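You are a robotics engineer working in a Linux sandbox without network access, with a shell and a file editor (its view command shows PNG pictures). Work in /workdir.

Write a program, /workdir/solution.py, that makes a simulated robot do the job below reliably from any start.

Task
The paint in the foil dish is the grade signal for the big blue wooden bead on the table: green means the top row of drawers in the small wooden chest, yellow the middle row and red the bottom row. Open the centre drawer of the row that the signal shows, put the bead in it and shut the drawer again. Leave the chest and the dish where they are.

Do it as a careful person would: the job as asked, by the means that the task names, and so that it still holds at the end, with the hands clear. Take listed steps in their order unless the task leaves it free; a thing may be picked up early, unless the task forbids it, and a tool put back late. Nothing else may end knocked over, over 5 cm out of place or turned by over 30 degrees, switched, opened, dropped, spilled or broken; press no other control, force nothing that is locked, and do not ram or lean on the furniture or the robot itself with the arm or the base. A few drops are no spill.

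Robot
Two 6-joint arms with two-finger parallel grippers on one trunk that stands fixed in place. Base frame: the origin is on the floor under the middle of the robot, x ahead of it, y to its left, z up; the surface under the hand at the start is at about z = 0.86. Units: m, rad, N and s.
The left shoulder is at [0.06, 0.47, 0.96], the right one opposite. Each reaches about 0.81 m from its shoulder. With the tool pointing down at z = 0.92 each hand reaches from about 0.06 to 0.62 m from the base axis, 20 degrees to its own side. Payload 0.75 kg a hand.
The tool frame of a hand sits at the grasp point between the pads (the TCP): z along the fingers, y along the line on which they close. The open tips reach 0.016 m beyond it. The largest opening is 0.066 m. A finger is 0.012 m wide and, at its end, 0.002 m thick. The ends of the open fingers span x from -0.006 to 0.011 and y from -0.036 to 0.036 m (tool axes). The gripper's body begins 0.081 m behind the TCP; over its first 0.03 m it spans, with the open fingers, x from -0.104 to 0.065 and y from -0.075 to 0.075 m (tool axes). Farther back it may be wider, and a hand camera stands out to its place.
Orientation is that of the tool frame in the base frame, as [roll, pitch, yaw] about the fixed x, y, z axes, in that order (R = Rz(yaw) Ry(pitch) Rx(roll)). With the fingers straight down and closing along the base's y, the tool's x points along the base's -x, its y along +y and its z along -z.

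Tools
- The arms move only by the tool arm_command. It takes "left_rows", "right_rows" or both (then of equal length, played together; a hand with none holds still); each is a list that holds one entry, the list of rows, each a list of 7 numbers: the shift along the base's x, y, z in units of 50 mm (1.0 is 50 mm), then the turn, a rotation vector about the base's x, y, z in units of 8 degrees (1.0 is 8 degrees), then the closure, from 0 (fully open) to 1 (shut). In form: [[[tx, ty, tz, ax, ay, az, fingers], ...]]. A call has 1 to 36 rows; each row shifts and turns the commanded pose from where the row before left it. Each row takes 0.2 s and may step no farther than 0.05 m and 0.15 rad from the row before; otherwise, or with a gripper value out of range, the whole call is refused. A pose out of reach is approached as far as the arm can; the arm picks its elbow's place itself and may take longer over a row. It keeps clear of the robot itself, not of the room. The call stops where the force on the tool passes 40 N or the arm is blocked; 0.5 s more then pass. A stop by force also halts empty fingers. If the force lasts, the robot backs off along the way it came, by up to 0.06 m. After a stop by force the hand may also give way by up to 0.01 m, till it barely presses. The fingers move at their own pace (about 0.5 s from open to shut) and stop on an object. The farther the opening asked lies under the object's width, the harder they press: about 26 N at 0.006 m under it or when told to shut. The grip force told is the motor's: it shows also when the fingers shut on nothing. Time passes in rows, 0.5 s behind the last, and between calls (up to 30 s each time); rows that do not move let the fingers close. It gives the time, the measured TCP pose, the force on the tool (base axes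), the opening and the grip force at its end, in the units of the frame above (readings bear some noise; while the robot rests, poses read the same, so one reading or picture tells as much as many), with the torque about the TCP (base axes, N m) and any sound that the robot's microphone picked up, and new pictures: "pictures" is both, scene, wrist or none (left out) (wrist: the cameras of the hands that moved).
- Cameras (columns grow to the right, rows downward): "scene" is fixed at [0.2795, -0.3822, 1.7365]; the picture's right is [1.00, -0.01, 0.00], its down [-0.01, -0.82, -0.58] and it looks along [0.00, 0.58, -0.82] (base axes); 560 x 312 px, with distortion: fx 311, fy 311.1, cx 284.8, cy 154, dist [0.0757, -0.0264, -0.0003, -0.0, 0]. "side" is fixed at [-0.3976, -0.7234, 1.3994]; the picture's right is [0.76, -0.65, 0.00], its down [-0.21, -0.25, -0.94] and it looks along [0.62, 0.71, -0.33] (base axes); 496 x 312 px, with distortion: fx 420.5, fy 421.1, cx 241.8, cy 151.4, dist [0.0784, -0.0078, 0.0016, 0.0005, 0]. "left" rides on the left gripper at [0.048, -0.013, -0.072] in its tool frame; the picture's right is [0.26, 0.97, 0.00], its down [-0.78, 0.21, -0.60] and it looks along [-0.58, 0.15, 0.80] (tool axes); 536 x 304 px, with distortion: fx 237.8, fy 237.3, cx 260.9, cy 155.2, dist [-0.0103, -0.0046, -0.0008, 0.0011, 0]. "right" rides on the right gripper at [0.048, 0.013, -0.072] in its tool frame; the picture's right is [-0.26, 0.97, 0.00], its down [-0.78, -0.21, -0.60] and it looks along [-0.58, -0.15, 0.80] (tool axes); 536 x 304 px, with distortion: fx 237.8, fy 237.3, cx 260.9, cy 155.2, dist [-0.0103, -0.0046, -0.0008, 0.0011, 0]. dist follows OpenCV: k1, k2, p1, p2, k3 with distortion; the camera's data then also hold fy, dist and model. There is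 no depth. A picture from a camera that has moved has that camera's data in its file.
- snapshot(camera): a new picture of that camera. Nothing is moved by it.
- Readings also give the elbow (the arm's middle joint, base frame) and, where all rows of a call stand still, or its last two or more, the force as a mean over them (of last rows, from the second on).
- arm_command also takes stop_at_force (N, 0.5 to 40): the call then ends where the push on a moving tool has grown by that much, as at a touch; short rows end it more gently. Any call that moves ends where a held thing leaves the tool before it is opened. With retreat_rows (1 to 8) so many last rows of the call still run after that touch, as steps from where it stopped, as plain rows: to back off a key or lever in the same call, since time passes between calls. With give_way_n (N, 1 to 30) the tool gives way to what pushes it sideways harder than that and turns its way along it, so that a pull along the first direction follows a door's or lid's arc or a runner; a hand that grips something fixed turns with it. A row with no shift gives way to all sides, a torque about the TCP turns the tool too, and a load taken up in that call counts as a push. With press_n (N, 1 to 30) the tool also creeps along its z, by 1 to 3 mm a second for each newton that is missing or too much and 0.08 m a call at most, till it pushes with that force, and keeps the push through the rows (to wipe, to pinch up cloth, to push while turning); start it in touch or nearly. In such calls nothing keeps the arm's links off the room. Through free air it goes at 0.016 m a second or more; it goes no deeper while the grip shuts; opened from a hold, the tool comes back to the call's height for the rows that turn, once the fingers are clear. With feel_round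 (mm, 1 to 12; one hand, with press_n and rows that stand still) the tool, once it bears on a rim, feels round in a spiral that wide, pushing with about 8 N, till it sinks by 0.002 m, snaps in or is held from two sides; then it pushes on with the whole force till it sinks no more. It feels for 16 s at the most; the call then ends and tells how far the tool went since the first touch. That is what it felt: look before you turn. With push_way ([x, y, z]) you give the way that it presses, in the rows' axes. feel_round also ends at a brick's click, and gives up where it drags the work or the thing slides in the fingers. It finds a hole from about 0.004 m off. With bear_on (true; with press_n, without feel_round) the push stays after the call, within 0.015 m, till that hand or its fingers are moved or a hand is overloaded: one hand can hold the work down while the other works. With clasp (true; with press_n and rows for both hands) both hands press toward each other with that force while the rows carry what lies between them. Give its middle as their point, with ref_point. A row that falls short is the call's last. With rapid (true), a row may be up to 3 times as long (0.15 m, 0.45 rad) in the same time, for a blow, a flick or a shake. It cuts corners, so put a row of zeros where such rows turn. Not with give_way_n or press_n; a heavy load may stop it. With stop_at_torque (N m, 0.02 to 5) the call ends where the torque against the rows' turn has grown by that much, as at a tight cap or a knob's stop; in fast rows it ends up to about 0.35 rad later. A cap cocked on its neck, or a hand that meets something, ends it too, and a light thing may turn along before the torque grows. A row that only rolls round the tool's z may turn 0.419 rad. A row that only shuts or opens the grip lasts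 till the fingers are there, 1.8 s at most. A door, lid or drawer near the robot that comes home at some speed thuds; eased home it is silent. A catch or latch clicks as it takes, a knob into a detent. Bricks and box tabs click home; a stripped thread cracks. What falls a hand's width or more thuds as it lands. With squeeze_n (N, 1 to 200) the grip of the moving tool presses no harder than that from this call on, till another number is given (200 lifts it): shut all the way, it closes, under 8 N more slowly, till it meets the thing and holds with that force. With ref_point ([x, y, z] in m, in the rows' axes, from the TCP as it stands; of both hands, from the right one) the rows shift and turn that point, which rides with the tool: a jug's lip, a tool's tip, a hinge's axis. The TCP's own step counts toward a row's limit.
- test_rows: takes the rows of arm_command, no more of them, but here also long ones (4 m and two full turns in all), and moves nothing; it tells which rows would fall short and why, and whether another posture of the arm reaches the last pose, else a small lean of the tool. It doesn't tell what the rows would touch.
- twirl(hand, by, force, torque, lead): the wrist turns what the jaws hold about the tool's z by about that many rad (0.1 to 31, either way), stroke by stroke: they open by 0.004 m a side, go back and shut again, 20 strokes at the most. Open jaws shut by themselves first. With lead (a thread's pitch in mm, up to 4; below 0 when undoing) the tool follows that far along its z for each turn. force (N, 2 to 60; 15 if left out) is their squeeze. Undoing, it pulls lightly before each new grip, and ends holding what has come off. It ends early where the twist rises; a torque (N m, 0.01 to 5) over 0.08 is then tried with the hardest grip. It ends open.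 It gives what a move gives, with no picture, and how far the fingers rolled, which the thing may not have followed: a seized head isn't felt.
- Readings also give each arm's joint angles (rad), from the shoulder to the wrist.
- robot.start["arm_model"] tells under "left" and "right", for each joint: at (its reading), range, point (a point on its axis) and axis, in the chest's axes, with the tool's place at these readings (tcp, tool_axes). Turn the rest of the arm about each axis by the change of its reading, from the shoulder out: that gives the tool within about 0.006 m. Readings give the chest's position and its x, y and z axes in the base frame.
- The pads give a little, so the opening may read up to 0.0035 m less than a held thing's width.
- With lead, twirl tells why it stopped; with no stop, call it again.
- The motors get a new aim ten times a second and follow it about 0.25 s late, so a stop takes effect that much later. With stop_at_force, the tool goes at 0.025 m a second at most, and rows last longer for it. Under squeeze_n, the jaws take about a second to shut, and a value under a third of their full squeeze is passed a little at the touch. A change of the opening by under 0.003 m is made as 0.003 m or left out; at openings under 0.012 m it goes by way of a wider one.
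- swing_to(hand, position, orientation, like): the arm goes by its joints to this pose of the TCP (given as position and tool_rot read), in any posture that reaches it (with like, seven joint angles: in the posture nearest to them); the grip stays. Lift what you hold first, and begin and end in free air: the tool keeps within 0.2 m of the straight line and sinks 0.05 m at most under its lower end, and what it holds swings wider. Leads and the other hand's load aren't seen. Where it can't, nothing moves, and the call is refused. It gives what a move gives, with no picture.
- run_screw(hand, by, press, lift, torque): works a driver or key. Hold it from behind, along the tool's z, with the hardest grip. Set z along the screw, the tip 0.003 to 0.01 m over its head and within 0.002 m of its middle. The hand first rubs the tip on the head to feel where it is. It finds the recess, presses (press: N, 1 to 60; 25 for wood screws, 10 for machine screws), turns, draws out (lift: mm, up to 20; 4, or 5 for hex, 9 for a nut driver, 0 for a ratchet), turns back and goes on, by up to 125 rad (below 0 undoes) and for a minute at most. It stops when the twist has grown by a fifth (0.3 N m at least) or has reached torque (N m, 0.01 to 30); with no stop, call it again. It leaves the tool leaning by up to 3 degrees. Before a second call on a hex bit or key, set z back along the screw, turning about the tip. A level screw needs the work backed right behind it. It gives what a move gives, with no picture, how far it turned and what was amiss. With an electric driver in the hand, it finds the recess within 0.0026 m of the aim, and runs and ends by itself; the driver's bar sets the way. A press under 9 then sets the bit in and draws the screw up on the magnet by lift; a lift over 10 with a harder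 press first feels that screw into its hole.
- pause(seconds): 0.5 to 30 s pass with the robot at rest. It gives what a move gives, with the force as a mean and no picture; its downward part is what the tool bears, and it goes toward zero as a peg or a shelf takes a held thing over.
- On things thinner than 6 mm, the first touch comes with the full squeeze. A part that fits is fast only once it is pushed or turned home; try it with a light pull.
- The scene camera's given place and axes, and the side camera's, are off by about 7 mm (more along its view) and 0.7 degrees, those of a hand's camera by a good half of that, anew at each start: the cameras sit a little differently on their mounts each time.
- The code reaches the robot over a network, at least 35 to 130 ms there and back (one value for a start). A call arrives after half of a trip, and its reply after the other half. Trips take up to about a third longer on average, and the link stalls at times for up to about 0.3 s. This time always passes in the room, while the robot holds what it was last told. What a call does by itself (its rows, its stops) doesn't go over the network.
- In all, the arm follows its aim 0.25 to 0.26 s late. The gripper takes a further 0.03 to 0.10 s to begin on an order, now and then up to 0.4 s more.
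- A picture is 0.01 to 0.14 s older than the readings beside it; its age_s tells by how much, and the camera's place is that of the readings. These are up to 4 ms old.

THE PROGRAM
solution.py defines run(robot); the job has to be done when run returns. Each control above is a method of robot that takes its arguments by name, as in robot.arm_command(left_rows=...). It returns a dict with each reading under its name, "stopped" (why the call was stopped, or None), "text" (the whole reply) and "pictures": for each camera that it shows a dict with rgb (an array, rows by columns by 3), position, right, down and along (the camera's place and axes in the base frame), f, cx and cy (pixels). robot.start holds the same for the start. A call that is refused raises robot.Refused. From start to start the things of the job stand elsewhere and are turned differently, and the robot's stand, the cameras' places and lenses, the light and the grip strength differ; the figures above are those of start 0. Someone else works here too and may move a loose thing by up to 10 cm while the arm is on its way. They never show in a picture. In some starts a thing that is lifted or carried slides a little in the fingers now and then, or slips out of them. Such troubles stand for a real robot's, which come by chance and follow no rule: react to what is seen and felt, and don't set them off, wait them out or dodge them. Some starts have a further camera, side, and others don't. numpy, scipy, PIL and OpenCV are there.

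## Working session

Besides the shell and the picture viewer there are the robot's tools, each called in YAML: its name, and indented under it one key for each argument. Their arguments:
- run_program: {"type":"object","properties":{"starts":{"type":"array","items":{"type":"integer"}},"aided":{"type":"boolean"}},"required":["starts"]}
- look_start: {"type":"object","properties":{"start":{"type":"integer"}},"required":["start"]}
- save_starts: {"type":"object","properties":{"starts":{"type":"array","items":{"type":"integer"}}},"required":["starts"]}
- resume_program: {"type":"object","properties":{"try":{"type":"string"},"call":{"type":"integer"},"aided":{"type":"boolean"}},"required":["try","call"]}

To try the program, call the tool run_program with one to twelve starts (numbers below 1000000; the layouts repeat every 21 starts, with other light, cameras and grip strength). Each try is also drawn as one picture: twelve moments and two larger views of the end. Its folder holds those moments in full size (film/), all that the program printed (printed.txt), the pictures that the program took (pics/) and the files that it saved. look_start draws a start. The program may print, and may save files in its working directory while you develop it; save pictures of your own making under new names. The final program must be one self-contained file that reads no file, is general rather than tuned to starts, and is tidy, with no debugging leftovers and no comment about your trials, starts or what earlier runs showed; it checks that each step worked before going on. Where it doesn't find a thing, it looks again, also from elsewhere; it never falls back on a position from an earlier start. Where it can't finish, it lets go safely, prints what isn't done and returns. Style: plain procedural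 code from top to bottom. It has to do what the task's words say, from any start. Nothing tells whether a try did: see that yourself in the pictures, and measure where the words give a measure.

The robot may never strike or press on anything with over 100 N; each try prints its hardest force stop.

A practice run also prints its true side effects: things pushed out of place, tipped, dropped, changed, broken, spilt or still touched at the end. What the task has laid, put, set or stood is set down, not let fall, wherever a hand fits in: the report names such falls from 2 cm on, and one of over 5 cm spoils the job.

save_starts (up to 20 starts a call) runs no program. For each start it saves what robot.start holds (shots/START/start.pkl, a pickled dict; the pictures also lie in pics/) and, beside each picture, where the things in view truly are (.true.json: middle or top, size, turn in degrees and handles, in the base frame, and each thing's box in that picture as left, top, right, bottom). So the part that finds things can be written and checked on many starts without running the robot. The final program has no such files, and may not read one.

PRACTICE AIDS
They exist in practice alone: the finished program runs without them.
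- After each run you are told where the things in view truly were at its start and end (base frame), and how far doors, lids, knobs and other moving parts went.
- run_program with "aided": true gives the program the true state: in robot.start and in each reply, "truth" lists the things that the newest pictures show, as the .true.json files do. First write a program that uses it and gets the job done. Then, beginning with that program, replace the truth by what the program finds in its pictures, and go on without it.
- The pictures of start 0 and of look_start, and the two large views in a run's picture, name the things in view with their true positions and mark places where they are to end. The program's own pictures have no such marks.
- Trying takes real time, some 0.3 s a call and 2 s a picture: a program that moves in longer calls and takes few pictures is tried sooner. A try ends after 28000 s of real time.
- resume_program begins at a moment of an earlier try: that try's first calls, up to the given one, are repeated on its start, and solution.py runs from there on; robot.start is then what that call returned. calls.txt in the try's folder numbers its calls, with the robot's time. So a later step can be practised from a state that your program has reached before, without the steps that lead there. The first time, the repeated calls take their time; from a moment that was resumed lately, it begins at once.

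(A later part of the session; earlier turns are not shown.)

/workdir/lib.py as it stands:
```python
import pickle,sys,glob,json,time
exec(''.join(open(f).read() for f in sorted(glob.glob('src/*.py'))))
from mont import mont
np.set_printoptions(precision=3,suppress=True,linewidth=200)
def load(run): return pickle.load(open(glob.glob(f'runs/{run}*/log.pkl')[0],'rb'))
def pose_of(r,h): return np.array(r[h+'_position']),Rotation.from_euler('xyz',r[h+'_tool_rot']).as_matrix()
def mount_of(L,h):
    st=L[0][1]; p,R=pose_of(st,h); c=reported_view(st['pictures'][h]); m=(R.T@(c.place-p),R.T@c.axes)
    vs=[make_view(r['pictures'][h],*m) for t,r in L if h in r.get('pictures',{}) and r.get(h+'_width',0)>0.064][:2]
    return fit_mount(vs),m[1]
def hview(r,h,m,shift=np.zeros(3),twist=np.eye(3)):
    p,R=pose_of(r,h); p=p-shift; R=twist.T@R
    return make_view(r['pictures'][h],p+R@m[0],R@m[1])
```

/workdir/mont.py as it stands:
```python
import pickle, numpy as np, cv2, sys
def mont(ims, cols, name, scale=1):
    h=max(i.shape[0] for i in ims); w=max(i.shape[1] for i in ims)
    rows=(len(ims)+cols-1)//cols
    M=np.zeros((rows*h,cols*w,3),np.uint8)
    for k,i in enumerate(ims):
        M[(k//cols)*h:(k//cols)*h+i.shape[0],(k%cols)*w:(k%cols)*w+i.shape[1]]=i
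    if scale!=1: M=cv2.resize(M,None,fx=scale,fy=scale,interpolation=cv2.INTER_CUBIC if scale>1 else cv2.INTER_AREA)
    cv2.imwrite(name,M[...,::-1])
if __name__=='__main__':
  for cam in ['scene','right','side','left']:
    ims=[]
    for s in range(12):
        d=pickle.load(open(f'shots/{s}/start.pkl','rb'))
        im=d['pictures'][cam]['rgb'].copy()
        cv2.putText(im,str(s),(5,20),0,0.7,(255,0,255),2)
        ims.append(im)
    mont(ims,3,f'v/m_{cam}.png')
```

View /workdir/runs/007_start5/film.png

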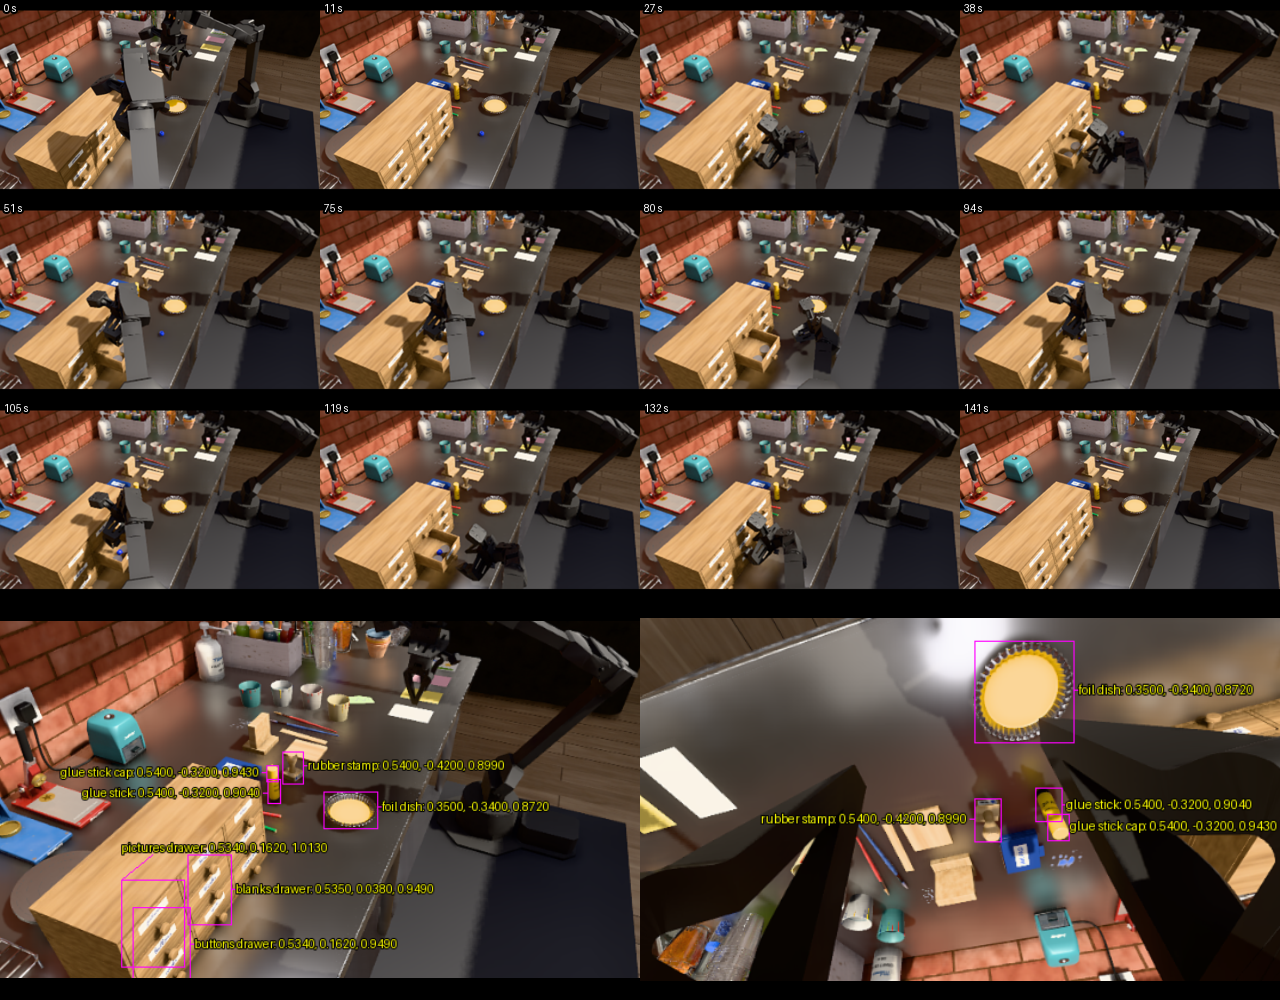

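```bash
cd /workdir && cat > pull.py <<'E'
from lib import *
L=load(sys.argv[1]); h=sys.argv[2] if len(sys.argv)>2 else 'left'; aim=np.array(L[0][1][h+'_position']); p0=None
for i,(t,r) in enumerate(L[1:],1):
    rows=r['args'].get(h+'_rows')
    if not rows: continue
    aim=aim+np.array(rows[0])[:,:3].sum(0)*0.05
    if t in sys.argv[3:] or (t in('slide_drawer','grip_knob') and len(sys.argv)<4):
        p=np.array(r[h+'_position']); print(i,t[:5],r['time'],(p*1000).round(1),'lead',((aim-p)*1000).round(1),'F',r[h+'_contact_force'],'w',r[h+'_width'],np.degrees(r[h+'_joint angles'][0]).round(2))
E
python pull.py 007_start5
```

```text
13 grip_ 23.8 [339.4  35.1 974.2] lead [ 5.7 -2.3 -5.9] F [-0.3, -3.7, 5.6] w 0.066 75.52
14 grip_ 24.6 [339.9  34.9 973.7] lead [ 5.2 -2.1 -5.4] F [-1.2, -2.8, 6.0] w 0.066 75.52
15 grip_ 26.6 [402.8  35.5 970. ] lead [ 4.8 -4.9 -1.4] F [-7.1, 16.3, 1.1] w 0.066 67.78
16 grip_ 27.4 [403.3  35.3 970. ] lead [ 4.3 -4.7 -1.4] F [-7.7, 13.3, 1.1] w 0.066 67.72
17 grip_ 29.0 [414.6  32.7 958.1] lead [ 5.  -5.3  0.9] F [-7.2, 15.8, 0.6] w 0.066 66.52
18 grip_ 29.8 [416.9  31.2 958.7] lead [ 5.1 -4.9  0.9] F [-8.0, 16.6, 1.1] w 0.066 66.41
19 grip_ 31.1 [439.   29.9 958.5] lead [ 4.7 -3.8  1.1] F [-8.3, 14.9, 0.3] w 0.066 64.0
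20 grip_ 31.9 [441.7  30.3 958.2] lead [ 4.9 -3.2  1.6] F [-7.7, 12.9, 0.7] w 0.066 63.6
21 grip_ 33.5 [442.6  31.3 957.9] lead [ 4.  -4.2  1.9] F [-6.6, 15.5, 0.3] w 0.0168 63.43
22 slide 35.1 [425.4  31.1 957.6] lead [-3.8 -3.5  2.2] F [12.2, -17.4, 3.1] w 0.0168 65.49
23 slide 36.7 [401.9  31.2 957.6] lead [-5.3 -3.5  2.2] F [10.2, -15.2, 2.5] w 0.0168 68.18
24 slide 38.3 [375.6  31.2 957.6] lead [-4.  -3.4  2.2] F [9.9, -15.3, 2.1] w 0.0168 71.28
25 slide 39.7 [354.5  31.2 957.6] lead [-4.5 -3.4  2.2] F [9.7, -16.0, 1.6] w 0.0168 73.91
26 slide 40.7 [345.8  31.2 957.3] lead [-4.8 -3.7  2.5] F [9.1, -15.9, 1.6] w 0.0168 75.0
27 slide 41.5 [342.9  31.  957.5] lead [-5.6 -3.7  2.3] F [9.6, -13.0, 0.7] w 0.0168 75.29
28 slide 42.3 [340.4  31.1 957.3] lead [-5.1 -4.   2.5] F [8.5, -12.7, 2.3] w 0.0168 75.57
29 slide 43.1 [338.8  31.  957.5] lead [-5.5 -3.9  2.3] F [7.3, -9.8, 1.0] w 0.0168 75.92
30 slide 44.5 [331.7  29.6 953.4] lead [ 1.6 -2.5  6.4] F [3.1, -9.0, -1.2] w 0.0657 76.6
31 slide 45.7 [292.7  28.2 958.6] lead [ 0.6 -0.3 13.2] F [3.5, -18.9, -4.4] w 0.0657 81.59
68 grip_ 112.9 [242.8  39.5 971.2] lead [ 1.1 -0.8 -4.9] F [0.3, -2.5, 4.5] w 0.066 88.01
69 grip_ 113.7 [242.5  39.7 971.2] lead [ 1.4 -1.  -4.9] F [2.0, -1.7, 4.7] w 0.066 88.18
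70 grip_ 115.7 [300.8  34.8 970.2] lead [ 3.5 -5.1 -1.9] F [-3.9, 15.9, 0.7] w 0.066 80.27
71 grip_ 116.5 [301.2  34.4 970.3] lead [ 3.1 -4.7 -2. ] F [-2.5, 13.3, 1.5] w 0.066 80.27
72 grip_ 118.1 [311.8  32.6 960.1] lead [ 3.8 -6.4 -2. ] F [-4.7, 15.2, 0.9] w 0.066 79.01
73 grip_ 118.9 [313.5  30.2 957.8] lead [ 4.4 -5.9 -1.2] F [-5.1, 15.8, 1.3] w 0.066 78.72
74 grip_ 120.1 [335.8  29.5 958.5] lead [ 4.2 -5.9 -1.4] F [-4.9, 15.4, 1.0] w 0.066 75.97
75 grip_ 120.9 [338.4  28.8 958. ] lead [ 4.7 -5.4 -1. ] F [-5.3, 15.0, 1.7] w 0.066 75.69
76 grip_ 122.3 [339.6  28.3 958.6] lead [ 3.5 -4.9 -1.6] F [-4.7, 18.6, 0.9] w 0.0168 75.52
77 slide 124.0 [362.   28.7 958.7] lead [ 6.1 -6.3 -1.7] F [-10.1, 18.6, 3.2] w 0.0168 72.82
78 slide 125.6 [387.9  28.6 958.7] lead [ 5.2 -6.3 -1.7] F [-10.0, 20.3, 3.2] w 0.0168 69.67
79 slide 127.2 [414.7  29.  959. ] lead [ 3.4 -6.7 -2. ] F [-10.9, 20.7, 1.7] w 0.0168 66.69
80 slide 128.4 [432.2  29.1 958.8] lead [ 3.4 -6.2 -1.8] F [-11.7, 20.6, 2.1] w 0.0168 64.8
81 slide 129.4 [438.4  29.3 958.9] lead [ 4.1 -5.8 -1.9] F [-11.3, 17.9, 2.5] w 0.0168 64.11
82 slide 130.2 [441.8  29.2 958.8] lead [ 3.9 -5.2 -1.8] F [-11.2, 19.6, 1.3] w 0.0168 63.71
83 slide 131.0 [443.6  29.  958.8] lead [ 4.1 -4.9 -1.8] F [-14.2, 18.7, 3.4] w 0.0168 63.48
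84 slide 132.2 [445.2  27.6 957.6] lead [ 2.5 -3.5 -0.6] F [-4.9, 8.3, 2.3] w 0.0657 63.43
85 slide 133.4 [409.1  26.8 951.8] lead [-1.3 -1.1 17.2] F [8.5, -18.6, -3.6] w 0.0657 67.38
```

```bash
cd /workdir; wc -l src/*.py; cat build.sh; cat src/a_head.py src/b_cam.py src/c_chest.py
```

```text
  106 src/a_head.py
   83 src/b_cam.py
  189 src/c_chest.py
  109 src/d_things.py
  165 src/e_plan.py
  122 src/f_move.py
  333 src/g_steps.py
 1107 total
#!/bin/sh
# build.sh [extra dev files]
cd /workdir && cat src/*.py "$@" > solution.py && python -c "import ast;ast.parse(open('solution.py').read())" && wc -l solution.py
"""Put the blue bead into the centre drawer of the row that the paint in the dish shows.

The chest frame has its origin on the table under the middle of the chest's front,
x into the chest, y to the left and z up. Lengths are in metres.
"""
from types import SimpleNamespace

import cv2
import numpy as np
from scipy.ndimage import binary_fill_holes, map_coordinates
from scipy.optimize import least_squares
from scipy.spatial.transform import Rotation

TABLE_Z = 0.86
HANDS = ("left", "right")
SIDE = {"left": 1.0, "right": -1.0}
ROW_OF_COLOUR = {"red": 0, "yellow": 1, "green": 2}
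PAINT_HUES = {"red": (358, 22), "yellow": (49, 23), "green": (125, 49)}

# The things of the job.
CHEST_DEPTH, CHEST_WIDTH, CHEST_HEIGHT = 0.150, 0.378, 0.198
CELLS = [(column, row) for column in (-1, 0, 1) for row in range(3)]
COLUMN_PITCH = 0.124
ROW_Z = (0.035, 0.099, 0.163)
LABEL_WIDTH, LABEL_HEIGHT, LABEL_RISE = 0.060, 0.016, 0.0135
GAP_WIDTH, GAP_HEIGHT = 0.117, 0.057
DRAWER_TRAVEL, DRAWER_PULL, DRAWER_PANEL = 0.110, 0.103, 0.008
DRAWER_INSIDE, DRAWER_FLOOR, DRAWER_CELL = 0.104, 0.024, 0.004
KNOB_OUT, KNOB_DROP, KNOB_RADIUS = 0.014, 0.010, 0.008
BEAD_RADIUS, BEAD_HALF_HEIGHT, BEAD_LOOKS = 0.010, 0.008, 0.0098
BEAD_Z = TABLE_Z + BEAD_HALF_HEIGHT
DISH_RADIUS, DISH_HEIGHT, PAINT_RADIUS = 0.062, 0.024, 0.045

# The hand, in its tool frame. FINGER_OUTLINE is the open fingertip as the hand's camera sees it.
FINGER_OUTLINE = np.array([[-0.013, 0.036, -0.015], [-0.002, 0.033, 0.016],
                           [0.008, 0.0332, 0.016], [0.013, 0.046, -0.010]])
BEAD_GRIP, KNOB_GRIP = np.array([0.003, 0.0, 0.0105]), np.array([0.003, 0.0, 0.007])
FULL_OPENING, PICK_OPENING, RELEASE_OPENING = 0.066, 0.046, 0.032
PICK_HOVER, PLACE_HOVER = 0.08, 0.09
SHOULDER = np.array([0.06, 0.47, 0.96])
ARM_LINK, ARM_REACH, WRIST_BACK = 0.303, 0.585, 0.20
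DOWN = np.diag([-1.0, 1.0, -1.0])

# Places to look from (x, y, lean, direction of the lean), for the left hand; mirrored for the right.
STATIONS = ((0.25, 0.42, 4, 0), (0.21, 0.23, 15, 0), (0.17, 0.10, 2, -25), (0.24, 0.32, 20, -50), (0.26, 0.50, 15, 25))
STATION_Z = 1.16
# Places (chest frame) and leans from which a hand sees the whole front.
FRONT_SPOTS = (((-0.225, 0.0, 0.23), 35), ((-0.25, 0.0, 0.25), 33), ((-0.22, 0.04, 0.26), 28), ((-0.22, -0.04, 0.26), 28))


class Unfinished(Exception):
    """A step that could not be done."""


# ---------------------------------------------------------------- geometry

def turn(vector):
    return Rotation.from_rotvec(vector).as_matrix()


def turn_vector(matrix):
    return Rotation.from_matrix(matrix).as_rotvec()


def about_z(angle):
    return turn([0.0, 0.0, angle])


def unit(vectors):
    return vectors / np.linalg.norm(vectors, axis=-1, keepdims=True)


def grid(*axes):
    return np.stack(np.meshgrid(*axes, indexing="ij"), -1)


def attitude(lean=0.0, toward=0.0, yaw=0.0):
    """Tool axes (degrees): fingers down and turned by yaw, then leant toward a heading."""
    lean, toward, yaw = np.radians([lean, toward, yaw])
    return turn(lean * np.array([np.sin(toward), -np.cos(toward), 0.0])) @ about_z(yaw) @ DOWN


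def lean_and_yaw(hand, axes):
    """Splits tool axes into a lean (rotation vector) and a yaw within the wrist's range."""
    axis = np.cross([0.0, 0.0, -1.0], axes[:, 2])
    sine = np.linalg.norm(axis)
    lean = axis * np.arctan2(sine, -axes[2, 2]) / max(sine, 1e-9)
    flat = turn(-lean) @ axes @ DOWN
    middle = -SIDE[hand] * np.radians(50)
    yaw = (np.arctan2(flat[1, 0], flat[0, 0]) - middle + np.pi) % (2 * np.pi) - np.pi + middle
    return np.array([lean[0], lean[1], yaw])


def attitudes_between(hand, first, last, shares):
    start, end = lean_and_yaw(hand, first), lean_and_yaw(hand, last)
    return np.array([turn([x, y, 0.0]) @ about_z(yaw) @ DOWN for x, y, yaw in start + np.outer(shares, end - start)])


def to_base(state, points):
    return state.origin + np.asarray(points) @ about_z(state.heading).T


def to_chest(state, points):
    return (points - state.origin) @ about_z(state.heading)


# ---------------------------------------------------------------- cameras

def make_view(picture, place, axes):
    return SimpleNamespace(
        rgb=picture["rgb"].astype(np.float32), place=place, axes=axes,
        focal=np.array([picture["f"], picture.get("fy", picture["f"])]),
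        centre=np.array([picture["cx"], picture["cy"]]),
        dist=np.array(picture.get("dist", np.zeros(5)), float))


def reported_view(picture):
    axes = np.array([picture["right"], picture["down"], picture["along"]]).T
    return make_view(picture, np.array(picture["position"]), turn(turn_vector(axes)))


def moved_view(view, place, axes):
    return SimpleNamespace(**{**vars(view), "place": place, "axes": axes})


def project(view, points):
    """Pixels of points; those behind the camera or far to its side land outside the picture."""
    local = (points - view.place) @ view.axes
    depth = np.maximum(local[..., 2], 1e-6)
    x, y = np.clip(local[..., 0] / depth, -1.6, 1.6), np.clip(local[..., 1] / depth, -1.6, 1.6)
    k1, k2, p1, p2, k3 = view.dist
    r2 = x * x + y * y
    gain = 1 + r2 * (k1 + r2 * (k2 + r2 * k3))
    bent = np.stack([x * gain + 2 * p1 * x * y + p2 * (r2 + 2 * x * x),
                     y * gain + 2 * p2 * x * y + p1 * (r2 + 2 * y * y)], -1)
    return np.where((local[..., 2] > 1e-3)[..., None], bent * view.focal + view.centre, -1000.0)


def rays(view, pixels):
    flat = ((np.asarray(pixels, float) - view.centre) / view.focal).reshape(-1, 1, 2)
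    flat = cv2.undistortPoints(flat, np.eye(3), view.dist).reshape(-1, 2)
    return unit(np.c_[flat, np.ones(len(flat))]) @ view.axes.T


def sample(image, pixels, outside=0.0):
    return map_coordinates(image, [pixels[..., 1], pixels[..., 0]], order=1, cval=outside)


def outline_samples(view, points, tangents):
    """Pixels of outline points and the unit normals to the outline there."""
    pixels = project(view, points)
    along = project(view, points + 1e-4 * unit(tangents)) - pixels
    along /= np.maximum(np.linalg.norm(along, axis=-1, keepdims=True), 1e-9)
    return pixels, np.stack([along[..., 1], -along[..., 0]], -1)


def hue_saturation_value(view):
    hsv = cv2.cvtColor(cv2.GaussianBlur(view.rgb, (0, 0), 0.8), cv2.COLOR_RGB2HSV)
    return hsv[..., 0], hsv[..., 1], hsv[..., 2]


def ramp(values, low, high):
    return np.clip((values - low) / (high - low), 0.0, 1.0)


def fit_mount(views):
    """The camera's true place in the tool frame, from the dark outline of the open fingers."""
    points, tangents = [], []
    for side in (1, -1):
        corners = FINGER_OUTLINE * [1, side, 1]
        for first, shares in ((0, np.linspace(0, 0.95, 12)), (1, np.linspace(0.2, 0.8, 6)),
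                              (2, np.linspace(0.05, 1, 12))):
            edge = corners[first + 1] - corners[first]
            points += [corners[first] + share * edge for share in shares]
            tangents += [side * edge] * len(shares)
    points = np.array(points)
    normals = outline_samples(views[0], points, np.array(tangents))[1]
    images = [np.sqrt(cv2.GaussianBlur(view.rgb.max(2), (0, 0), 0.7)) for view in views]
    shift = np.zeros(3)
    for span, count, gap in ((0.018, 25, 3.0), (0.0024, 13, 1.2), (0.0006, 7, 1.0)):
        shifts = shift + grid(*[np.linspace(-span, span, count)] * 3).reshape(-1, 3)
        pixels = project(views[0], points - shifts[:, None])
        contrast = sum(np.tanh((sample(image, pixels + gap * normals)
                                - sample(image, pixels - gap * normals)) / 4).mean(1)
                       for image in images)
        shift = shifts[contrast.argmax()]
    return views[0].place + shift


# ---------------------------------------------------------------- seeing the chest

def find_chest(views):
    """Rough chest poses (origin, yaw), best first: boxes that look like wood in all views."""
    cell = 0.01
    xs, ys = np.arange(0.15, 1.0, cell), np.arange(-0.8, 0.8, cell)
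    points = grid(xs, ys, TABLE_Z + np.linspace(0.015, CHEST_HEIGHT - 0.01, 8))
    votes = np.zeros(points.shape[:2], np.float32)
    for view in views:
        hue, saturation, value = hue_saturation_value(view)
        wood = ramp(hue, 20, 27) * ramp(hue, 66, 58) * ramp(saturation, 0.25, 0.45)
        unknown = ramp(saturation * value, 30, 15) * np.maximum(ramp(value, 75, 50), ramp(value, 235, 250))
        votes += sample((3 * wood - 2) * (1 - unknown), project(view, points)).mean(2)
    offsets = grid(*[np.arange(-22, 23) * cell] * 2)
    found = []
    for yaw in np.radians(np.arange(-75, 76, 3)):
        local = np.abs(offsets @ about_z(yaw)[:2, :2])
        box = (ramp(local[..., 0] - CHEST_DEPTH / 2, cell / 2, -cell / 2)
               * ramp(local[..., 1] - CHEST_WIDTH / 2, cell / 2, -cell / 2))
        score = cv2.filter2D(votes, -1, box / box.sum(), borderType=cv2.BORDER_CONSTANT)
        i, j = np.unravel_index(score.argmax(), score.shape)
        origin = np.array([xs[i], ys[j], TABLE_Z]) - about_z(yaw)[:, 0] * CHEST_DEPTH / 2
        found.append((score[i, j], origin, yaw))
    score, origin, yaw = max(found, key=lambda item: item[0])
    return (origin, yaw) if score > 0 else None


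def whiteness(view):
    """High on the paper labels, lit or shaded; low on wood and on the dark fingers."""
    return np.clip(view.rgb[..., 2] / (view.rgb[..., 0] + 40), 0.3, 0.8)


def outlines(cells, width, height, rise, out=0.0):
    """Points and tangents round a rectangle on each (column, row) cell, and the cell of each point."""
    corners = np.array([[0, -1, -1], [0, 1, -1], [0, 1, 1], [0, -1, 1], [0, -1, -1]]) * [0, width / 2, height / 2]
    points, tangents, owners = [], [], []
    for column, row in cells:
        middle = np.array([-out, column * COLUMN_PITCH, ROW_Z[row] + rise])
        for start, end, count, margin in zip(corners, corners[1:], (10, 4, 10, 4), (0.06, 0.25) * 2):
            for share in np.linspace(margin, 1 - margin, count):
                points.append(middle + start + share * (end - start))
                tangents.append(end - start)
                owners.append((column, row))
    return np.array(points), np.array(tangents), np.array(owners)


def label_response(view, lines, outward):
    """How clearly paper meets wood at each pixel of the lines, going outward."""
    blue = np.sqrt(cv2.GaussianBlur(view.rgb[..., 2], (0, 0), 0.6))
    white = cv2.GaussianBlur(whiteness(view), (0, 0), 0.6)
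    inside, beyond = sample(white, lines - 2 * outward, np.nan), sample(white, lines + 2 * outward, np.nan)
    red = sample(view.rgb[..., 0], lines + 2 * outward) / (1 + sample(view.rgb[..., 0], lines - 2 * outward))
    paper_on_wood = (inside - beyond > 0.08) & (inside > 0.45) & (red > 0.4)
    return (sample(blue, lines - 0.75 * outward) - sample(blue, lines + 0.75 * outward)) * paper_on_wood / 0.3


def gap_response(view, lines, outward):
    """How clearly a dark gap runs through wood at each pixel of the lines."""
    red = np.log(cv2.GaussianBlur(view.rgb[..., 0], (0, 0), 0.6) + 10)
    flanks = np.minimum(sample(red, lines - 3 * outward), sample(red, lines + 3 * outward))
    return (flanks - sample(red, lines)) * (flanks > np.log(50)) / 0.15


def find_edges(view, points, tangents, response, reach):
    """The strongest response within reach pixels of each outline point, and which are clear."""
    pixels, normals = outline_samples(view, points, tangents)
    steps = np.arange(-reach, reach + 0.01, 0.25)
    strength = response(view, pixels[:, None] + steps[:, None] * normals[:, None], normals[:, None])
    best = strength.argmax(1)
    found = (strength.max(1) > 1) & (best > 0) & (best < len(steps) - 1)
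    return pixels + steps[best][:, None] * normals, normals, found


def align_front(view, cells, spread):
    """Poses within spread of a view's (chest frame) from which the front's pattern matches best."""
    cell = 0.002
    ys, zs = np.arange(-0.19, 0.19, cell), np.arange(0.0, 0.2, cell)
    front = grid(ys, zs)
    labels, gaps = np.zeros((2, len(ys), len(zs)), np.float32)
    for column, row in cells:
        offset = front - [column * COLUMN_PITCH, ROW_Z[row]]
        away = (np.abs(offset - [0, LABEL_RISE]) - [LABEL_WIDTH / 2, LABEL_HEIGHT / 2]).max(-1)
        paper, border = away < 0, np.abs(away - 0.005) < 0.004
        labels += paper / paper.sum() - border / border.sum()
        line = ramp(np.abs((np.abs(offset) - [GAP_WIDTH / 2, GAP_HEIGHT / 2]).max(-1)), 0.004, 0.0)
        gaps += line / line.sum()
    gaps -= cv2.GaussianBlur(gaps, (0, 0), 5)
    pad = int(spread / cell)
    wide = grid([0.0], ys[0] + np.arange(-pad, len(ys) + pad) * cell,
                zs[0] + np.arange(-pad, len(zs) + pad) * cell)[0]
    red = np.log(cv2.GaussianBlur(view.rgb[..., 0], (0, 0), 0.7) + 10)
    closed = cv2.morphologyEx(red, cv2.MORPH_CLOSE, np.ones((7, 7)))
    dark = cv2.GaussianBlur(ramp(closed - red, 0.08, 0.3) * (closed > np.log(50)), (0, 0), 1.0)
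    white, middle = whiteness(view), np.array([0.0, 0.0, ROW_Z[1]])
    matches = []
    for depth, roll, yaw in grid(*[np.linspace(-1, 1, n) for n in (5, 5, 3)]).reshape(-1, 3) * spread:
        twist = turn([1.3 * roll, 0.0, 1.6 * yaw])
        place = middle + twist @ (view.place - middle) + [0.45 * depth, 0, 0]
        pixels = project(moved_view(view, place, twist @ view.axes), wide)
        score = (cv2.matchTemplate(sample(white, pixels, 0.4).astype(np.float32), labels, cv2.TM_CCORR)
                 + cv2.matchTemplate(sample(dark, pixels).astype(np.float32), gaps, cv2.TM_CCORR) * 2)
        i, j = np.unravel_index(score.argmax(), score.shape)
        matches.append((score[i, j], place - np.array([0, i - pad, j - pad]) * cell, twist @ view.axes))
    return [moved_view(view, place, axes) for _, place, axes in sorted(matches, key=lambda match: -match[0])]


def refine_front(start, view, cells, spread):
    """Draws a pose onto the labels' edges and the gaps: the pose, and the cell of each point that fits."""
    *labels, label_owners = outlines(cells, LABEL_WIDTH, LABEL_HEIGHT, LABEL_RISE)
    *gaps, gap_owners = outlines(cells, GAP_WIDTH, GAP_HEIGHT, 0.0)
    points = np.r_[labels[0], gaps[0]]
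    on_label = np.arange(len(points)) < len(label_owners)

    def pose(change):
        return moved_view(view, start.place + change[:3], turn(change[3:6]) @ start.axes)

    def misfit(change):
        moved = pose(change)
        misses = ((project(moved, points) - edges) * normals).sum(1) + change[6] * on_label
        drift = np.r_[(moved.place - view.place) / (0.5 * spread),
                      turn_vector(moved.axes @ view.axes.T) / (1.5 * spread), change[6]]
        return np.r_[misses * found, 0.5 * drift]

    change = np.zeros(7)
    for reach, gap_reach in ((6.0, 0.0), (5.0, 4.0), (3.0, 4.0), (2.5, 3.0), (2.0, 2.0)):
        edges, normals, found = map(np.concatenate, zip(
            find_edges(pose(change), *labels, label_response, reach),
            find_edges(pose(change), *gaps, gap_response, gap_reach)))
        change = least_squares(misfit, change, loss="cauchy", f_scale=reach / 4,
                               x_scale=[0.001] * 3 + [0.005] * 3 + [1]).x
    fits = found & (np.abs(misfit(change)[:len(points)]) < 0.9)
    return pose(change), label_owners[fits[on_label]], gap_owners[fits[~on_label]]


def fit_front(view, cells, spread):
    """The true pose of a view (chest frame) and the cells whose labels bear it out; none if in doubt."""
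    fits = [refine_front(start, view, cells, spread) for start in [view] + align_front(view, cells, spread)[:3]]
    fitted, labels, gaps = max(fits, key=lambda fit: len(fit[1]) + len(fit[2]))
    fitted.n = len(labels), len(gaps)
    if len(labels) + len(gaps) < 70:
        return fitted, []
    return fitted, [cell for cell in cells if (labels == cell).all(1).sum() >= 9]


def drawer_out(view, row):
    """How far the centre drawer of a row stands out, from its label in a fitted view; None if unseen."""
    points, tangents, _ = outlines([(0, row)], LABEL_WIDTH, LABEL_HEIGHT, LABEL_RISE)
    outs = np.arange(-0.004, DRAWER_TRAVEL + 0.005, 0.00025)
    pixels, normals = outline_samples(view, points - outs[:, None, None] * [1, 0, 0], tangents)
    strength = label_response(view, pixels, normals)
    best = np.sqrt(np.clip(strength, 0, None)).mean(1).argmax()
    return outs[best] if np.mean(strength[best] > 1) > 0.5 else None


def drawer_cells(view, row, out):
    """Cells that fill the open part of a drawer (chest frame): their middles, pixels and which are in sight."""
    floor, rim = ROW_Z[row] - DRAWER_FLOOR, ROW_Z[row] + GAP_HEIGHT / 2
    points = grid(np.arange(DRAWER_PANEL - out + 0.003, 0.0, DRAWER_CELL),
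                  np.arange(-0.048, 0.049, DRAWER_CELL), np.arange(floor + 0.001, rim - 0.008, DRAWER_CELL))
    at_rim = points + (view.place - points) * (rim - points[..., 2:]) / (view.place[2] - points[..., 2:])
    pixels = project(view, points)
    seen = ((at_rim[..., 0] > DRAWER_PANEL - out + 0.002) & (np.abs(at_rim[..., 1]) < DRAWER_INSIDE / 2 + 0.004)
            & (sample(view.rgb.max(2), pixels) > 35))
    return points, pixels, seen


def see_contents(views, row, out):
    """Boxes on what stands in the drawer: from its floor up to where a view shows bare wood."""
    bare, covered = False, False
    for view in views:
        points, pixels, seen = drawer_cells(view, row, out)
        hue, saturation, _ = hue_saturation_value(view)
        wood_hue = np.median(hue[(saturation > 0.4) & (np.abs(hue - 35) < 20)])
        wood = (hue > wood_hue - 18) & (hue < wood_hue + 9) & (saturation > 0.33)
        wood = cv2.morphologyEx(wood.astype(np.uint8), cv2.MORPH_OPEN, np.ones((5, 5)))
        is_wood = sample(wood.astype(np.float32), pixels) > 0.5
        bare, covered = bare | (seen & is_wood), covered | (seen & ~is_wood)
    filled = np.cumprod(~bare, 2).astype(bool)
    levels = filled.sum(2) * (filled & covered)[..., :3].any(2)
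    return [(points[i, j, 0] - DRAWER_CELL / 2, points[i, j, levels[i, j] - 1] + DRAWER_CELL / 2)
            for i, j in np.argwhere(levels)]


def blue_in_drawer(view, row, out):
    """For each cell of the drawer's floor, whether a view shows blue just above it."""
    _, pixels, seen = drawer_cells(view, row, out)
    return ((sample(blueness(view), pixels) > 0.2) & seen)[..., 1:4].any(2)
```

```bash
cd /workdir; cat src/d_things.py src/e_plan.py
```

```text
# ---------------------------------------------------------------- seeing the bead and the dish

def blueness(view):
    rgb = cv2.GaussianBlur(view.rgb, (0, 0), 0.7)
    other = rgb[..., :2].max(2)
    return (rgb[..., 2] - other) / (rgb[..., 2] + other + 20)


def fit_ball(view, blue, direction, size):
    """Fits a circle to a blue spot: its direction, angular radius and the share of it that fits.

    The lower edge counts little where the table mirrors the spot right below it.
    """
    angles = np.linspace(0, 2 * np.pi, 36, endpoint=False)
    terms = np.c_[np.ones(36), np.cos(angles), np.sin(angles)]
    trust = np.where((np.sin(angles) < -0.7) & (direction[2] > -0.6), 0.2, 1.0)
    pixel = 1 / view.focal[0]
    for spread in (0.6, 0.4, 0.3):
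        across = unit(np.cross(direction, [1e-6, 0.0, 1.0]))
        plane = np.array([across, np.cross(across, direction)])
        spokes = terms[:, 1:] @ plane
        radii = size * (1 + np.linspace(-spread, spread, 41))
        points = view.place + direction + radii[:, None] * spokes[:, None]
        inner, outer = (sample(blue, project(view, points + way * 1.2 * pixel * spokes[:, None]), np.nan)
                        for way in (-1, 1))
        drop = np.nan_to_num(inner - outer)
        edge, sharp = radii[drop.argmax(1)], ramp(drop.max(1), 0.05, 0.15)
        gaps = np.zeros(36)
        for _ in range(6):
            weights = trust * (sharp + 1e-3) / (1 + gaps ** 2)
            circle = np.linalg.lstsq(terms * weights[:, None], edge * weights, rcond=None)[0]
            gaps = (edge - terms @ circle) / (0.1 * size + 0.3 * pixel)
        direction, size = unit(direction + circle[1:] @ plane), max(circle[0], pixel)
    inner, outer = (sample(blue, project(view, view.place + direction + radius * spokes), np.nan)
                    for radius in (0.65 * size, 1.2 * size + 2 * pixel))
    fits = sharp * (np.abs(gaps) < 1.3) * (inner > 0.15) * (outer < 0.4 * inner)
    return direction, size - 0.65 * pixel, np.average(fits, weights=trust)


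def sight_beads(view):
    """Blue balls of the bead's size on the table, placed both by their size and by the table's height."""
    blue = blueness(view)
    mask = binary_fill_holes(blue > 0.2).astype(np.uint8)
    depth = cv2.GaussianBlur(cv2.distanceTransform(mask, cv2.DIST_L2, 5), (0, 0), 0.7)
    sightings = []
    for row, column in np.argwhere((depth > 1.0) & (depth >= cv2.dilate(depth, np.ones((9, 9))))):
        direction = rays(view, [column, row])[0]
        size = (depth[row, column] + 0.5) / view.focal[0] * (direction @ view.axes[:, 2])
        direction, size, roundness = fit_ball(view, blue, direction, size)
        by_size = BEAD_LOOKS * np.hypot(1, size) / size
        slope = max(-direction[2], 0.01)
        by_table = (view.place[2] - BEAD_Z) / slope
        misfit = abs(by_size - by_table) / (0.02 / slope + 0.2 * by_size)
        if roundness > 0.6 and misfit < 1 and max(by_size, by_table) < 1.6:
            sightings.append(SimpleNamespace(by_size=view.place + by_size * direction, roundness=roundness,
                                             by_table=view.place + by_table * direction, misfit=misfit))
    return sightings


def find_bead(views, allowed):
    """The allowed place on the table where the views agree best on a bead; None if they leave doubt."""
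    sightings = [(index, sighting.by_table, ramp(sighting.roundness, 0.78, 0.92) * ramp(sighting.misfit, 1.0, 0.6)
                  * (1.0 if np.linalg.norm(sighting.by_table - view.place) < 0.6 else 0.6))
                 for index, view in enumerate(views) for sighting in sight_beads(view) if allowed(sighting.by_table)]
    best_vote, best = 0.75, None
    for _, place, _ in sightings:
        near = [sighting for sighting in sightings if np.linalg.norm(sighting[1] - place) < 0.05]
        vote = sum(max(weight for index, _, weight in near if index == view) for view in {item[0] for item in near})
        if vote > best_vote:
            best_vote, best = vote, np.average([item[1] for item in near], 0, [item[2] for item in near])
    return best


def find_dish(views):
    """The paint's colour and the dish's place: a disc of one colour in a glittering rim."""
    cell = 0.004
    points = grid(np.arange(0.1, 1.0, cell), np.arange(-0.85, 0.85, cell), [TABLE_Z + 0.01])[:, :, 0]
    offsets = grid(*[np.arange(-18, 19) * cell] * 2)
    radius = np.linalg.norm(offsets, axis=-1)
    sector = np.floor(np.arctan2(offsets[..., 1], offsets[..., 0]) / (np.pi / 4)) % 8
    paint, rim = (radius > 0.015) & (radius < 0.04), (radius > 0.053) & (radius < 0.068)

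    def mean_over(image, mask):
        return cv2.filter2D(image, -1, (mask / mask.sum()).astype(np.float32))

    def weakest_sectors(scores):
        return np.sort(scores, 0)[:3].mean(0)

    votes = {colour: 0.0 for colour in PAINT_HUES}
    for view in views:
        pixels = project(view, points)
        hue, saturation, value = hue_saturation_value(view)
        grey = np.log(view.rgb.min(2) + 20)
        glitter = sample(np.abs(grey - cv2.GaussianBlur(grey, (0, 0), 1.5)), pixels)
        foil = ramp(weakest_sectors([mean_over(glitter, rim & (sector == k)) for k in range(8)]), 0.01, 0.05)
        for colour, (middle, width) in PAINT_HUES.items():
            match = sample(ramp(np.abs((hue - middle + 180) % 360 - 180), width + 4, width - 4)
                           * ramp(saturation, 0.12, 0.25) * ramp(value, 45, 75), pixels)
            pale = sample(saturation * value, pixels) * match
            disc = weakest_sectors([mean_over(match, paint & (sector == k))
                                    - mean_over(pale, rim & (sector == k)) / (mean_over(pale, paint) + 1)
                                    for k in range(8)])
            spot = cv2.dilate(ramp(disc, 0.3, 0.8) * foil, np.ones((9, 9)))
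            votes[colour] = votes[colour] + cv2.GaussianBlur(spot, (0, 0), 2)
    ranked = sorted(votes, key=lambda colour: -votes[colour].max())
    best, second = votes[ranked[0]], votes[ranked[1]]
    if best.max() < 0.7 + second.max():
        return None
    return ranked[0], points[np.unravel_index(best.argmax(), best.shape)]
# ---------------------------------------------------------------- planning

def hand_balls(hand, opening):
    """The hand's shape, with a bead in it, as balls in the tool frame, one (x, y, z, radius) to a row."""
    rods = [(BEAD_GRIP, BEAD_GRIP, BEAD_RADIUS), ((-0.02, 0, -0.115), (-0.06, 0, -0.12), 0.02), ((0, 0, -0.14), (0, 0, -WRIST_BACK), 0.042),
            ((0.025, -0.008 * SIDE[hand], -0.085), (0.053, -0.013 * SIDE[hand], -0.078), 0.014)]
    for side in (1, -1):
        rods += [((0.014 * side, -0.062, -0.087), (0.014 * side, 0.062, -0.087), 0.015),
                 ((-0.096, 0.009 * side, -0.108), (-0.075, 0.009 * side, -0.12), 0.019)]
        for tip_x, root_x in ((-0.001, -0.021), (0.007, 0.021)):
            pad = side * opening / 2
            tip, knuckle = (tip_x, pad + 0.001 * side, 0.015), (0.85 * root_x, pad + 0.018 * side)
            rods += [(tip, (root_x, pad + 0.007 * side, -0.04), 0.0015),
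                     (tip, (0.85 * root_x, pad + 0.025 * side, -0.038), 0.0015),
                     ((*knuckle, -0.045), (*knuckle, -0.07), 0.008)]
    return np.array([[*middle, radius] for start, end, radius in rods
                     for middle in np.linspace(start, end, int(np.linalg.norm(np.subtract(end, start))
                                                               / max(0.008, radius)) + 2)])


def box_round(middle, half):
    return np.subtract(middle, half), np.add(middle, half)


def obstacles(state, out):
    """Boxes (chest frame) round the dish, the chest, its knobs and the drawer when it stands out so far."""
    height, wall = ROW_Z[state.row], (GAP_WIDTH + DRAWER_INSIDE) / 4
    boxes = [((0, -CHEST_WIDTH / 2, 0), (CHEST_DEPTH, CHEST_WIDTH / 2, CHEST_HEIGHT)),
             box_round(to_chest(state, state.dish), (DISH_RADIUS + 0.005, DISH_RADIUS + 0.005, DISH_HEIGHT / 2)),
             box_round((DRAWER_PANEL / 2 - out, 0, height), (DRAWER_PANEL / 2, GAP_WIDTH / 2, GAP_HEIGHT / 2))]
    boxes += [box_round((-out / 2, y, height - 0.002), (out / 2, GAP_WIDTH / 2 - wall, GAP_HEIGHT / 2 - 0.002))
              for y in (wall, -wall)]
    boxes += [box_round((-KNOB_RADIUS - out * (cell == (0, state.row)), cell[0] * COLUMN_PITCH,
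                         ROW_Z[cell[1]] - KNOB_DROP), KNOB_RADIUS) for cell in CELLS]
    return boxes


def solid_obstacles(state, out):
    """The same, with the drawer's inside closed to the hand."""
    return obstacles(state, out) + [box_round((-out / 2, 0, ROW_Z[state.row]),
                                              (out / 2, GAP_WIDTH / 2, GAP_HEIGHT / 2))]


def room(state, balls, places, axes, boxes):
    """For each pose, the hand's least distance to the boxes and, but for the fingers, to the table."""
    points = to_chest(state, places[:, None] + balls[:, :3] @ axes.transpose(0, 2, 1))
    x, y, z = np.moveaxis(points, -1, 0).astype(np.float32)
    squares = np.where(balls[:, 2] < -0.03, np.maximum(z, 0) ** 2, np.float32(1))
    for low, high in np.array(boxes, np.float32):
        squares = np.minimum(squares, (x - x.clip(low[0], high[0])) ** 2 + (y - y.clip(low[1], high[1])) ** 2
                             + (z - z.clip(low[2], high[2])) ** 2)
    return (np.sqrt(squares) - balls[:, 3]).min(1)


def reachable(hand, places, axes, stretch=0.0):
    """Whether the wrist gets to each pose without being bent too far."""
    wrist = places - WRIST_BACK * axes[:, :, 2] - SHOULDER * [1, SIDE[hand], 1]
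    distance, level = np.linalg.norm(wrist, axis=1), np.linalg.norm(wrist[:, :2], axis=1)
    pitch = np.arctan2(wrist[:, 2], level) - np.arccos(np.minimum(distance / (2 * ARM_LINK), 1))
    forearm = np.c_[wrist[:, :2] * (np.cos(pitch) / level)[:, None], np.sin(pitch)]
    roll = (axes[:, :2, 1] * wrist[:, 1::-1] * [-1, 1]).sum(1) / level
    return ((distance < ARM_REACH + stretch) & (level > 0.15)
            & ((forearm * axes[:, :, 2]).sum(1) > -0.52) & (roll > -0.9))


def choose_pose(state, hand, places, axes, costs, opening, boxes, hover, least, enough):
    """The pose whose room, on the way in from its hover too, best repays its cost; None if all lack room."""
    balls = hand_balls(hand, opening)
    order = np.argsort(costs, kind="stable")
    order = order[(reachable(hand, places, axes) & reachable(hand, places - hover * axes[:, :, 2], axes))[order]]
    best = None
    for first in range(0, len(order), 200):
        chunk = order[first:first + 200]
        rooms = np.full(len(chunk), enough)
        for back in np.linspace(0, hover, int(hover / 0.015) + 1):
            rooms = np.minimum(rooms, room(state, balls, places[chunk] - back * axes[chunk, :, 2], axes[chunk], boxes))
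            hopeful = (rooms >= least) & (rooms - costs[chunk] > (best.score if best else -np.inf))
            chunk, rooms = chunk[hopeful], rooms[hopeful]
        if len(chunk):
            scores = rooms - costs[chunk]
            index = chunk[scores.argmax()]
            best = SimpleNamespace(hand=hand, place=places[index], axes=axes[index], score=scores.max(), room=rooms[scores.argmax()])
    return best


def attitudes(state, leans, towards, twists):
    """All attitudes of these leans, directions from the chest's heading and twists against that direction."""
    lean, toward, twist = grid(leans, towards, twists).reshape(-1, 3).T
    toward = toward + np.degrees(state.heading)
    return np.array([attitude(*angles) for angles in zip(lean, toward, toward + twist)])


def degrees_from(axes, preferred):
    return np.degrees(Rotation.from_matrix(axes @ preferred.T).magnitude())


def plan_look(state, hand, spot, lean):
    """A free pose at a spot of the chest frame, facing the chest with about this lean."""
    axes = attitudes(state, lean + np.arange(0, 36, 4), np.arange(-60, 61, 10), np.arange(-40, 41, 10))
    costs = 0.0002 * degrees_from(axes, about_z(state.heading) @ attitude(lean))
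    return choose_pose(state, hand, np.tile(to_base(state, spot), (len(axes), 1)), axes, costs, FULL_OPENING,
                       solid_obstacles(state, state.out), 0.0, 0.012, 0.025)


def plan_knob(state, hand, outs):
    """The attitude in which the hand follows the knob through these places of the drawer."""
    for toward, lean in grid(np.degrees(state.heading) + np.array([0, -10, 10, -20, 20]), (56, 50, 62)).reshape(-1, 2):
        axes = np.tile(attitude(lean, toward, toward), (len(outs), 1, 1))
        places = np.array([knob_place(state, out) for out in outs]) - axes @ KNOB_GRIP
        if reachable(hand, places, axes).all():
            return SimpleNamespace(places=places, axes=axes)
    return None


def knob_place(state, out):
    return to_base(state, [-KNOB_OUT - out, 0.0, ROW_Z[state.row] - KNOB_DROP])


def plan_pick(state, hand, bead, out, lean=10.0):
    """A grip on a bead on the table, with level fingertips, while the drawer stands out so far."""
    axes = attitudes(state, np.arange(0, 46, 3), np.arange(-120, 121, 10), (-30, -15, -8, 0, 8, 15, 30))
    axes = axes[np.abs(axes[:, 2, 1]) < 0.1]
    costs = (0.0003 * np.abs(np.degrees(np.arccos(-axes[:, 2, 2].clip(-1, 1))) - lean)
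             + 0.02 * np.abs(axes[:, 2, 1]) + 0.00002 * degrees_from(axes, DOWN))
    return choose_pose(state, hand, bead - axes @ BEAD_GRIP, axes, costs, PICK_OPENING,
                       solid_obstacles(state, out), PICK_HOVER, 0.012, 0.03)


def plan_release(state, hand, out, contents):
    """Where in the drawer the hand lets the bead go: low, and clear of the chest and the contents."""
    axes = attitudes(state, np.arange(0, 41, 4), np.arange(-75, 76, 15), np.arange(-60, 61, 15))
    axes = axes[np.abs(axes[:, 2, 1]) < 0.35]
    axes = np.r_[axes, axes @ about_z(np.pi)]
    depths = np.arange(out - DRAWER_PANEL - BEAD_RADIUS - 0.005, 0.025, -0.004)
    spots = grid(-depths, (0.0, 0.018, -0.018), (0.004, 0.008, 0.012, 0.016, 0.024, 0.032, 0.04)).reshape(-1, 3)
    costs = np.add.outer(0.4 * spots[:, 2] + 0.02 * np.abs(spots[:, 1]),
                         0.00003 * degrees_from(axes, about_z(state.heading) @ attitude(20)))
    beads = to_base(state, spots + [0, 0, ROW_Z[state.row] - DRAWER_FLOOR + BEAD_HALF_HEIGHT])
    return choose_pose(state, hand, (beads[:, None] - axes @ BEAD_GRIP).reshape(-1, 3),
                       np.tile(axes, (len(spots), 1, 1)), costs.ravel(), RELEASE_OPENING,
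                       obstacles(state, out) + contents, PLACE_HOVER, 0.004, 0.012)


def plan_way(state, hand, start, end):
    """The shortest way between two poses that keeps clear, by corners above and behind its ends."""
    balls, boxes = hand_balls(hand, opening_of(state, hand)), solid_obstacles(state, state.out)
    needed = min(0.03, room(state, balls, *map(np.array, zip(start, end)), boxes).min() - 0.002)
    detours = grid((0.0, -0.05, -0.11), (0.0,), (0.0, 0.04, 0.09, 0.15, 0.22)).reshape(-1, 3)
    detours = detours @ about_z(state.heading).T
    ways = np.array([[start[0], start[0] + first, end[0] + last, end[0]] for first in detours for last in detours])
    shares = np.linspace(0, 1, 30)
    axes = np.r_[[start[1]] * 10, attitudes_between(hand, start[1], end[1], shares), [end[1]] * 10]
    best_score, best = -np.inf, None
    for way in ways[np.argsort(np.linalg.norm(np.diff(ways, axis=1), axis=2).sum(1), kind="stable")]:
        places = np.concatenate([np.linspace(way[leg], way[leg + 1], count) for leg, count in enumerate((10, 30, 10))])
        score = room(state, balls, places, axes, boxes).min() - 0.01 * (~reachable(hand, places, axes, 0.01)).any()
        if score > best_score:
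            best_score, best = score, way
        if score >= needed:
            break
    if best_score < min(needed, 0.008):
        raise Unfinished("the hand has no clear way")
    return [(best[1], start[1]), (best[2], end[1]), end]
```

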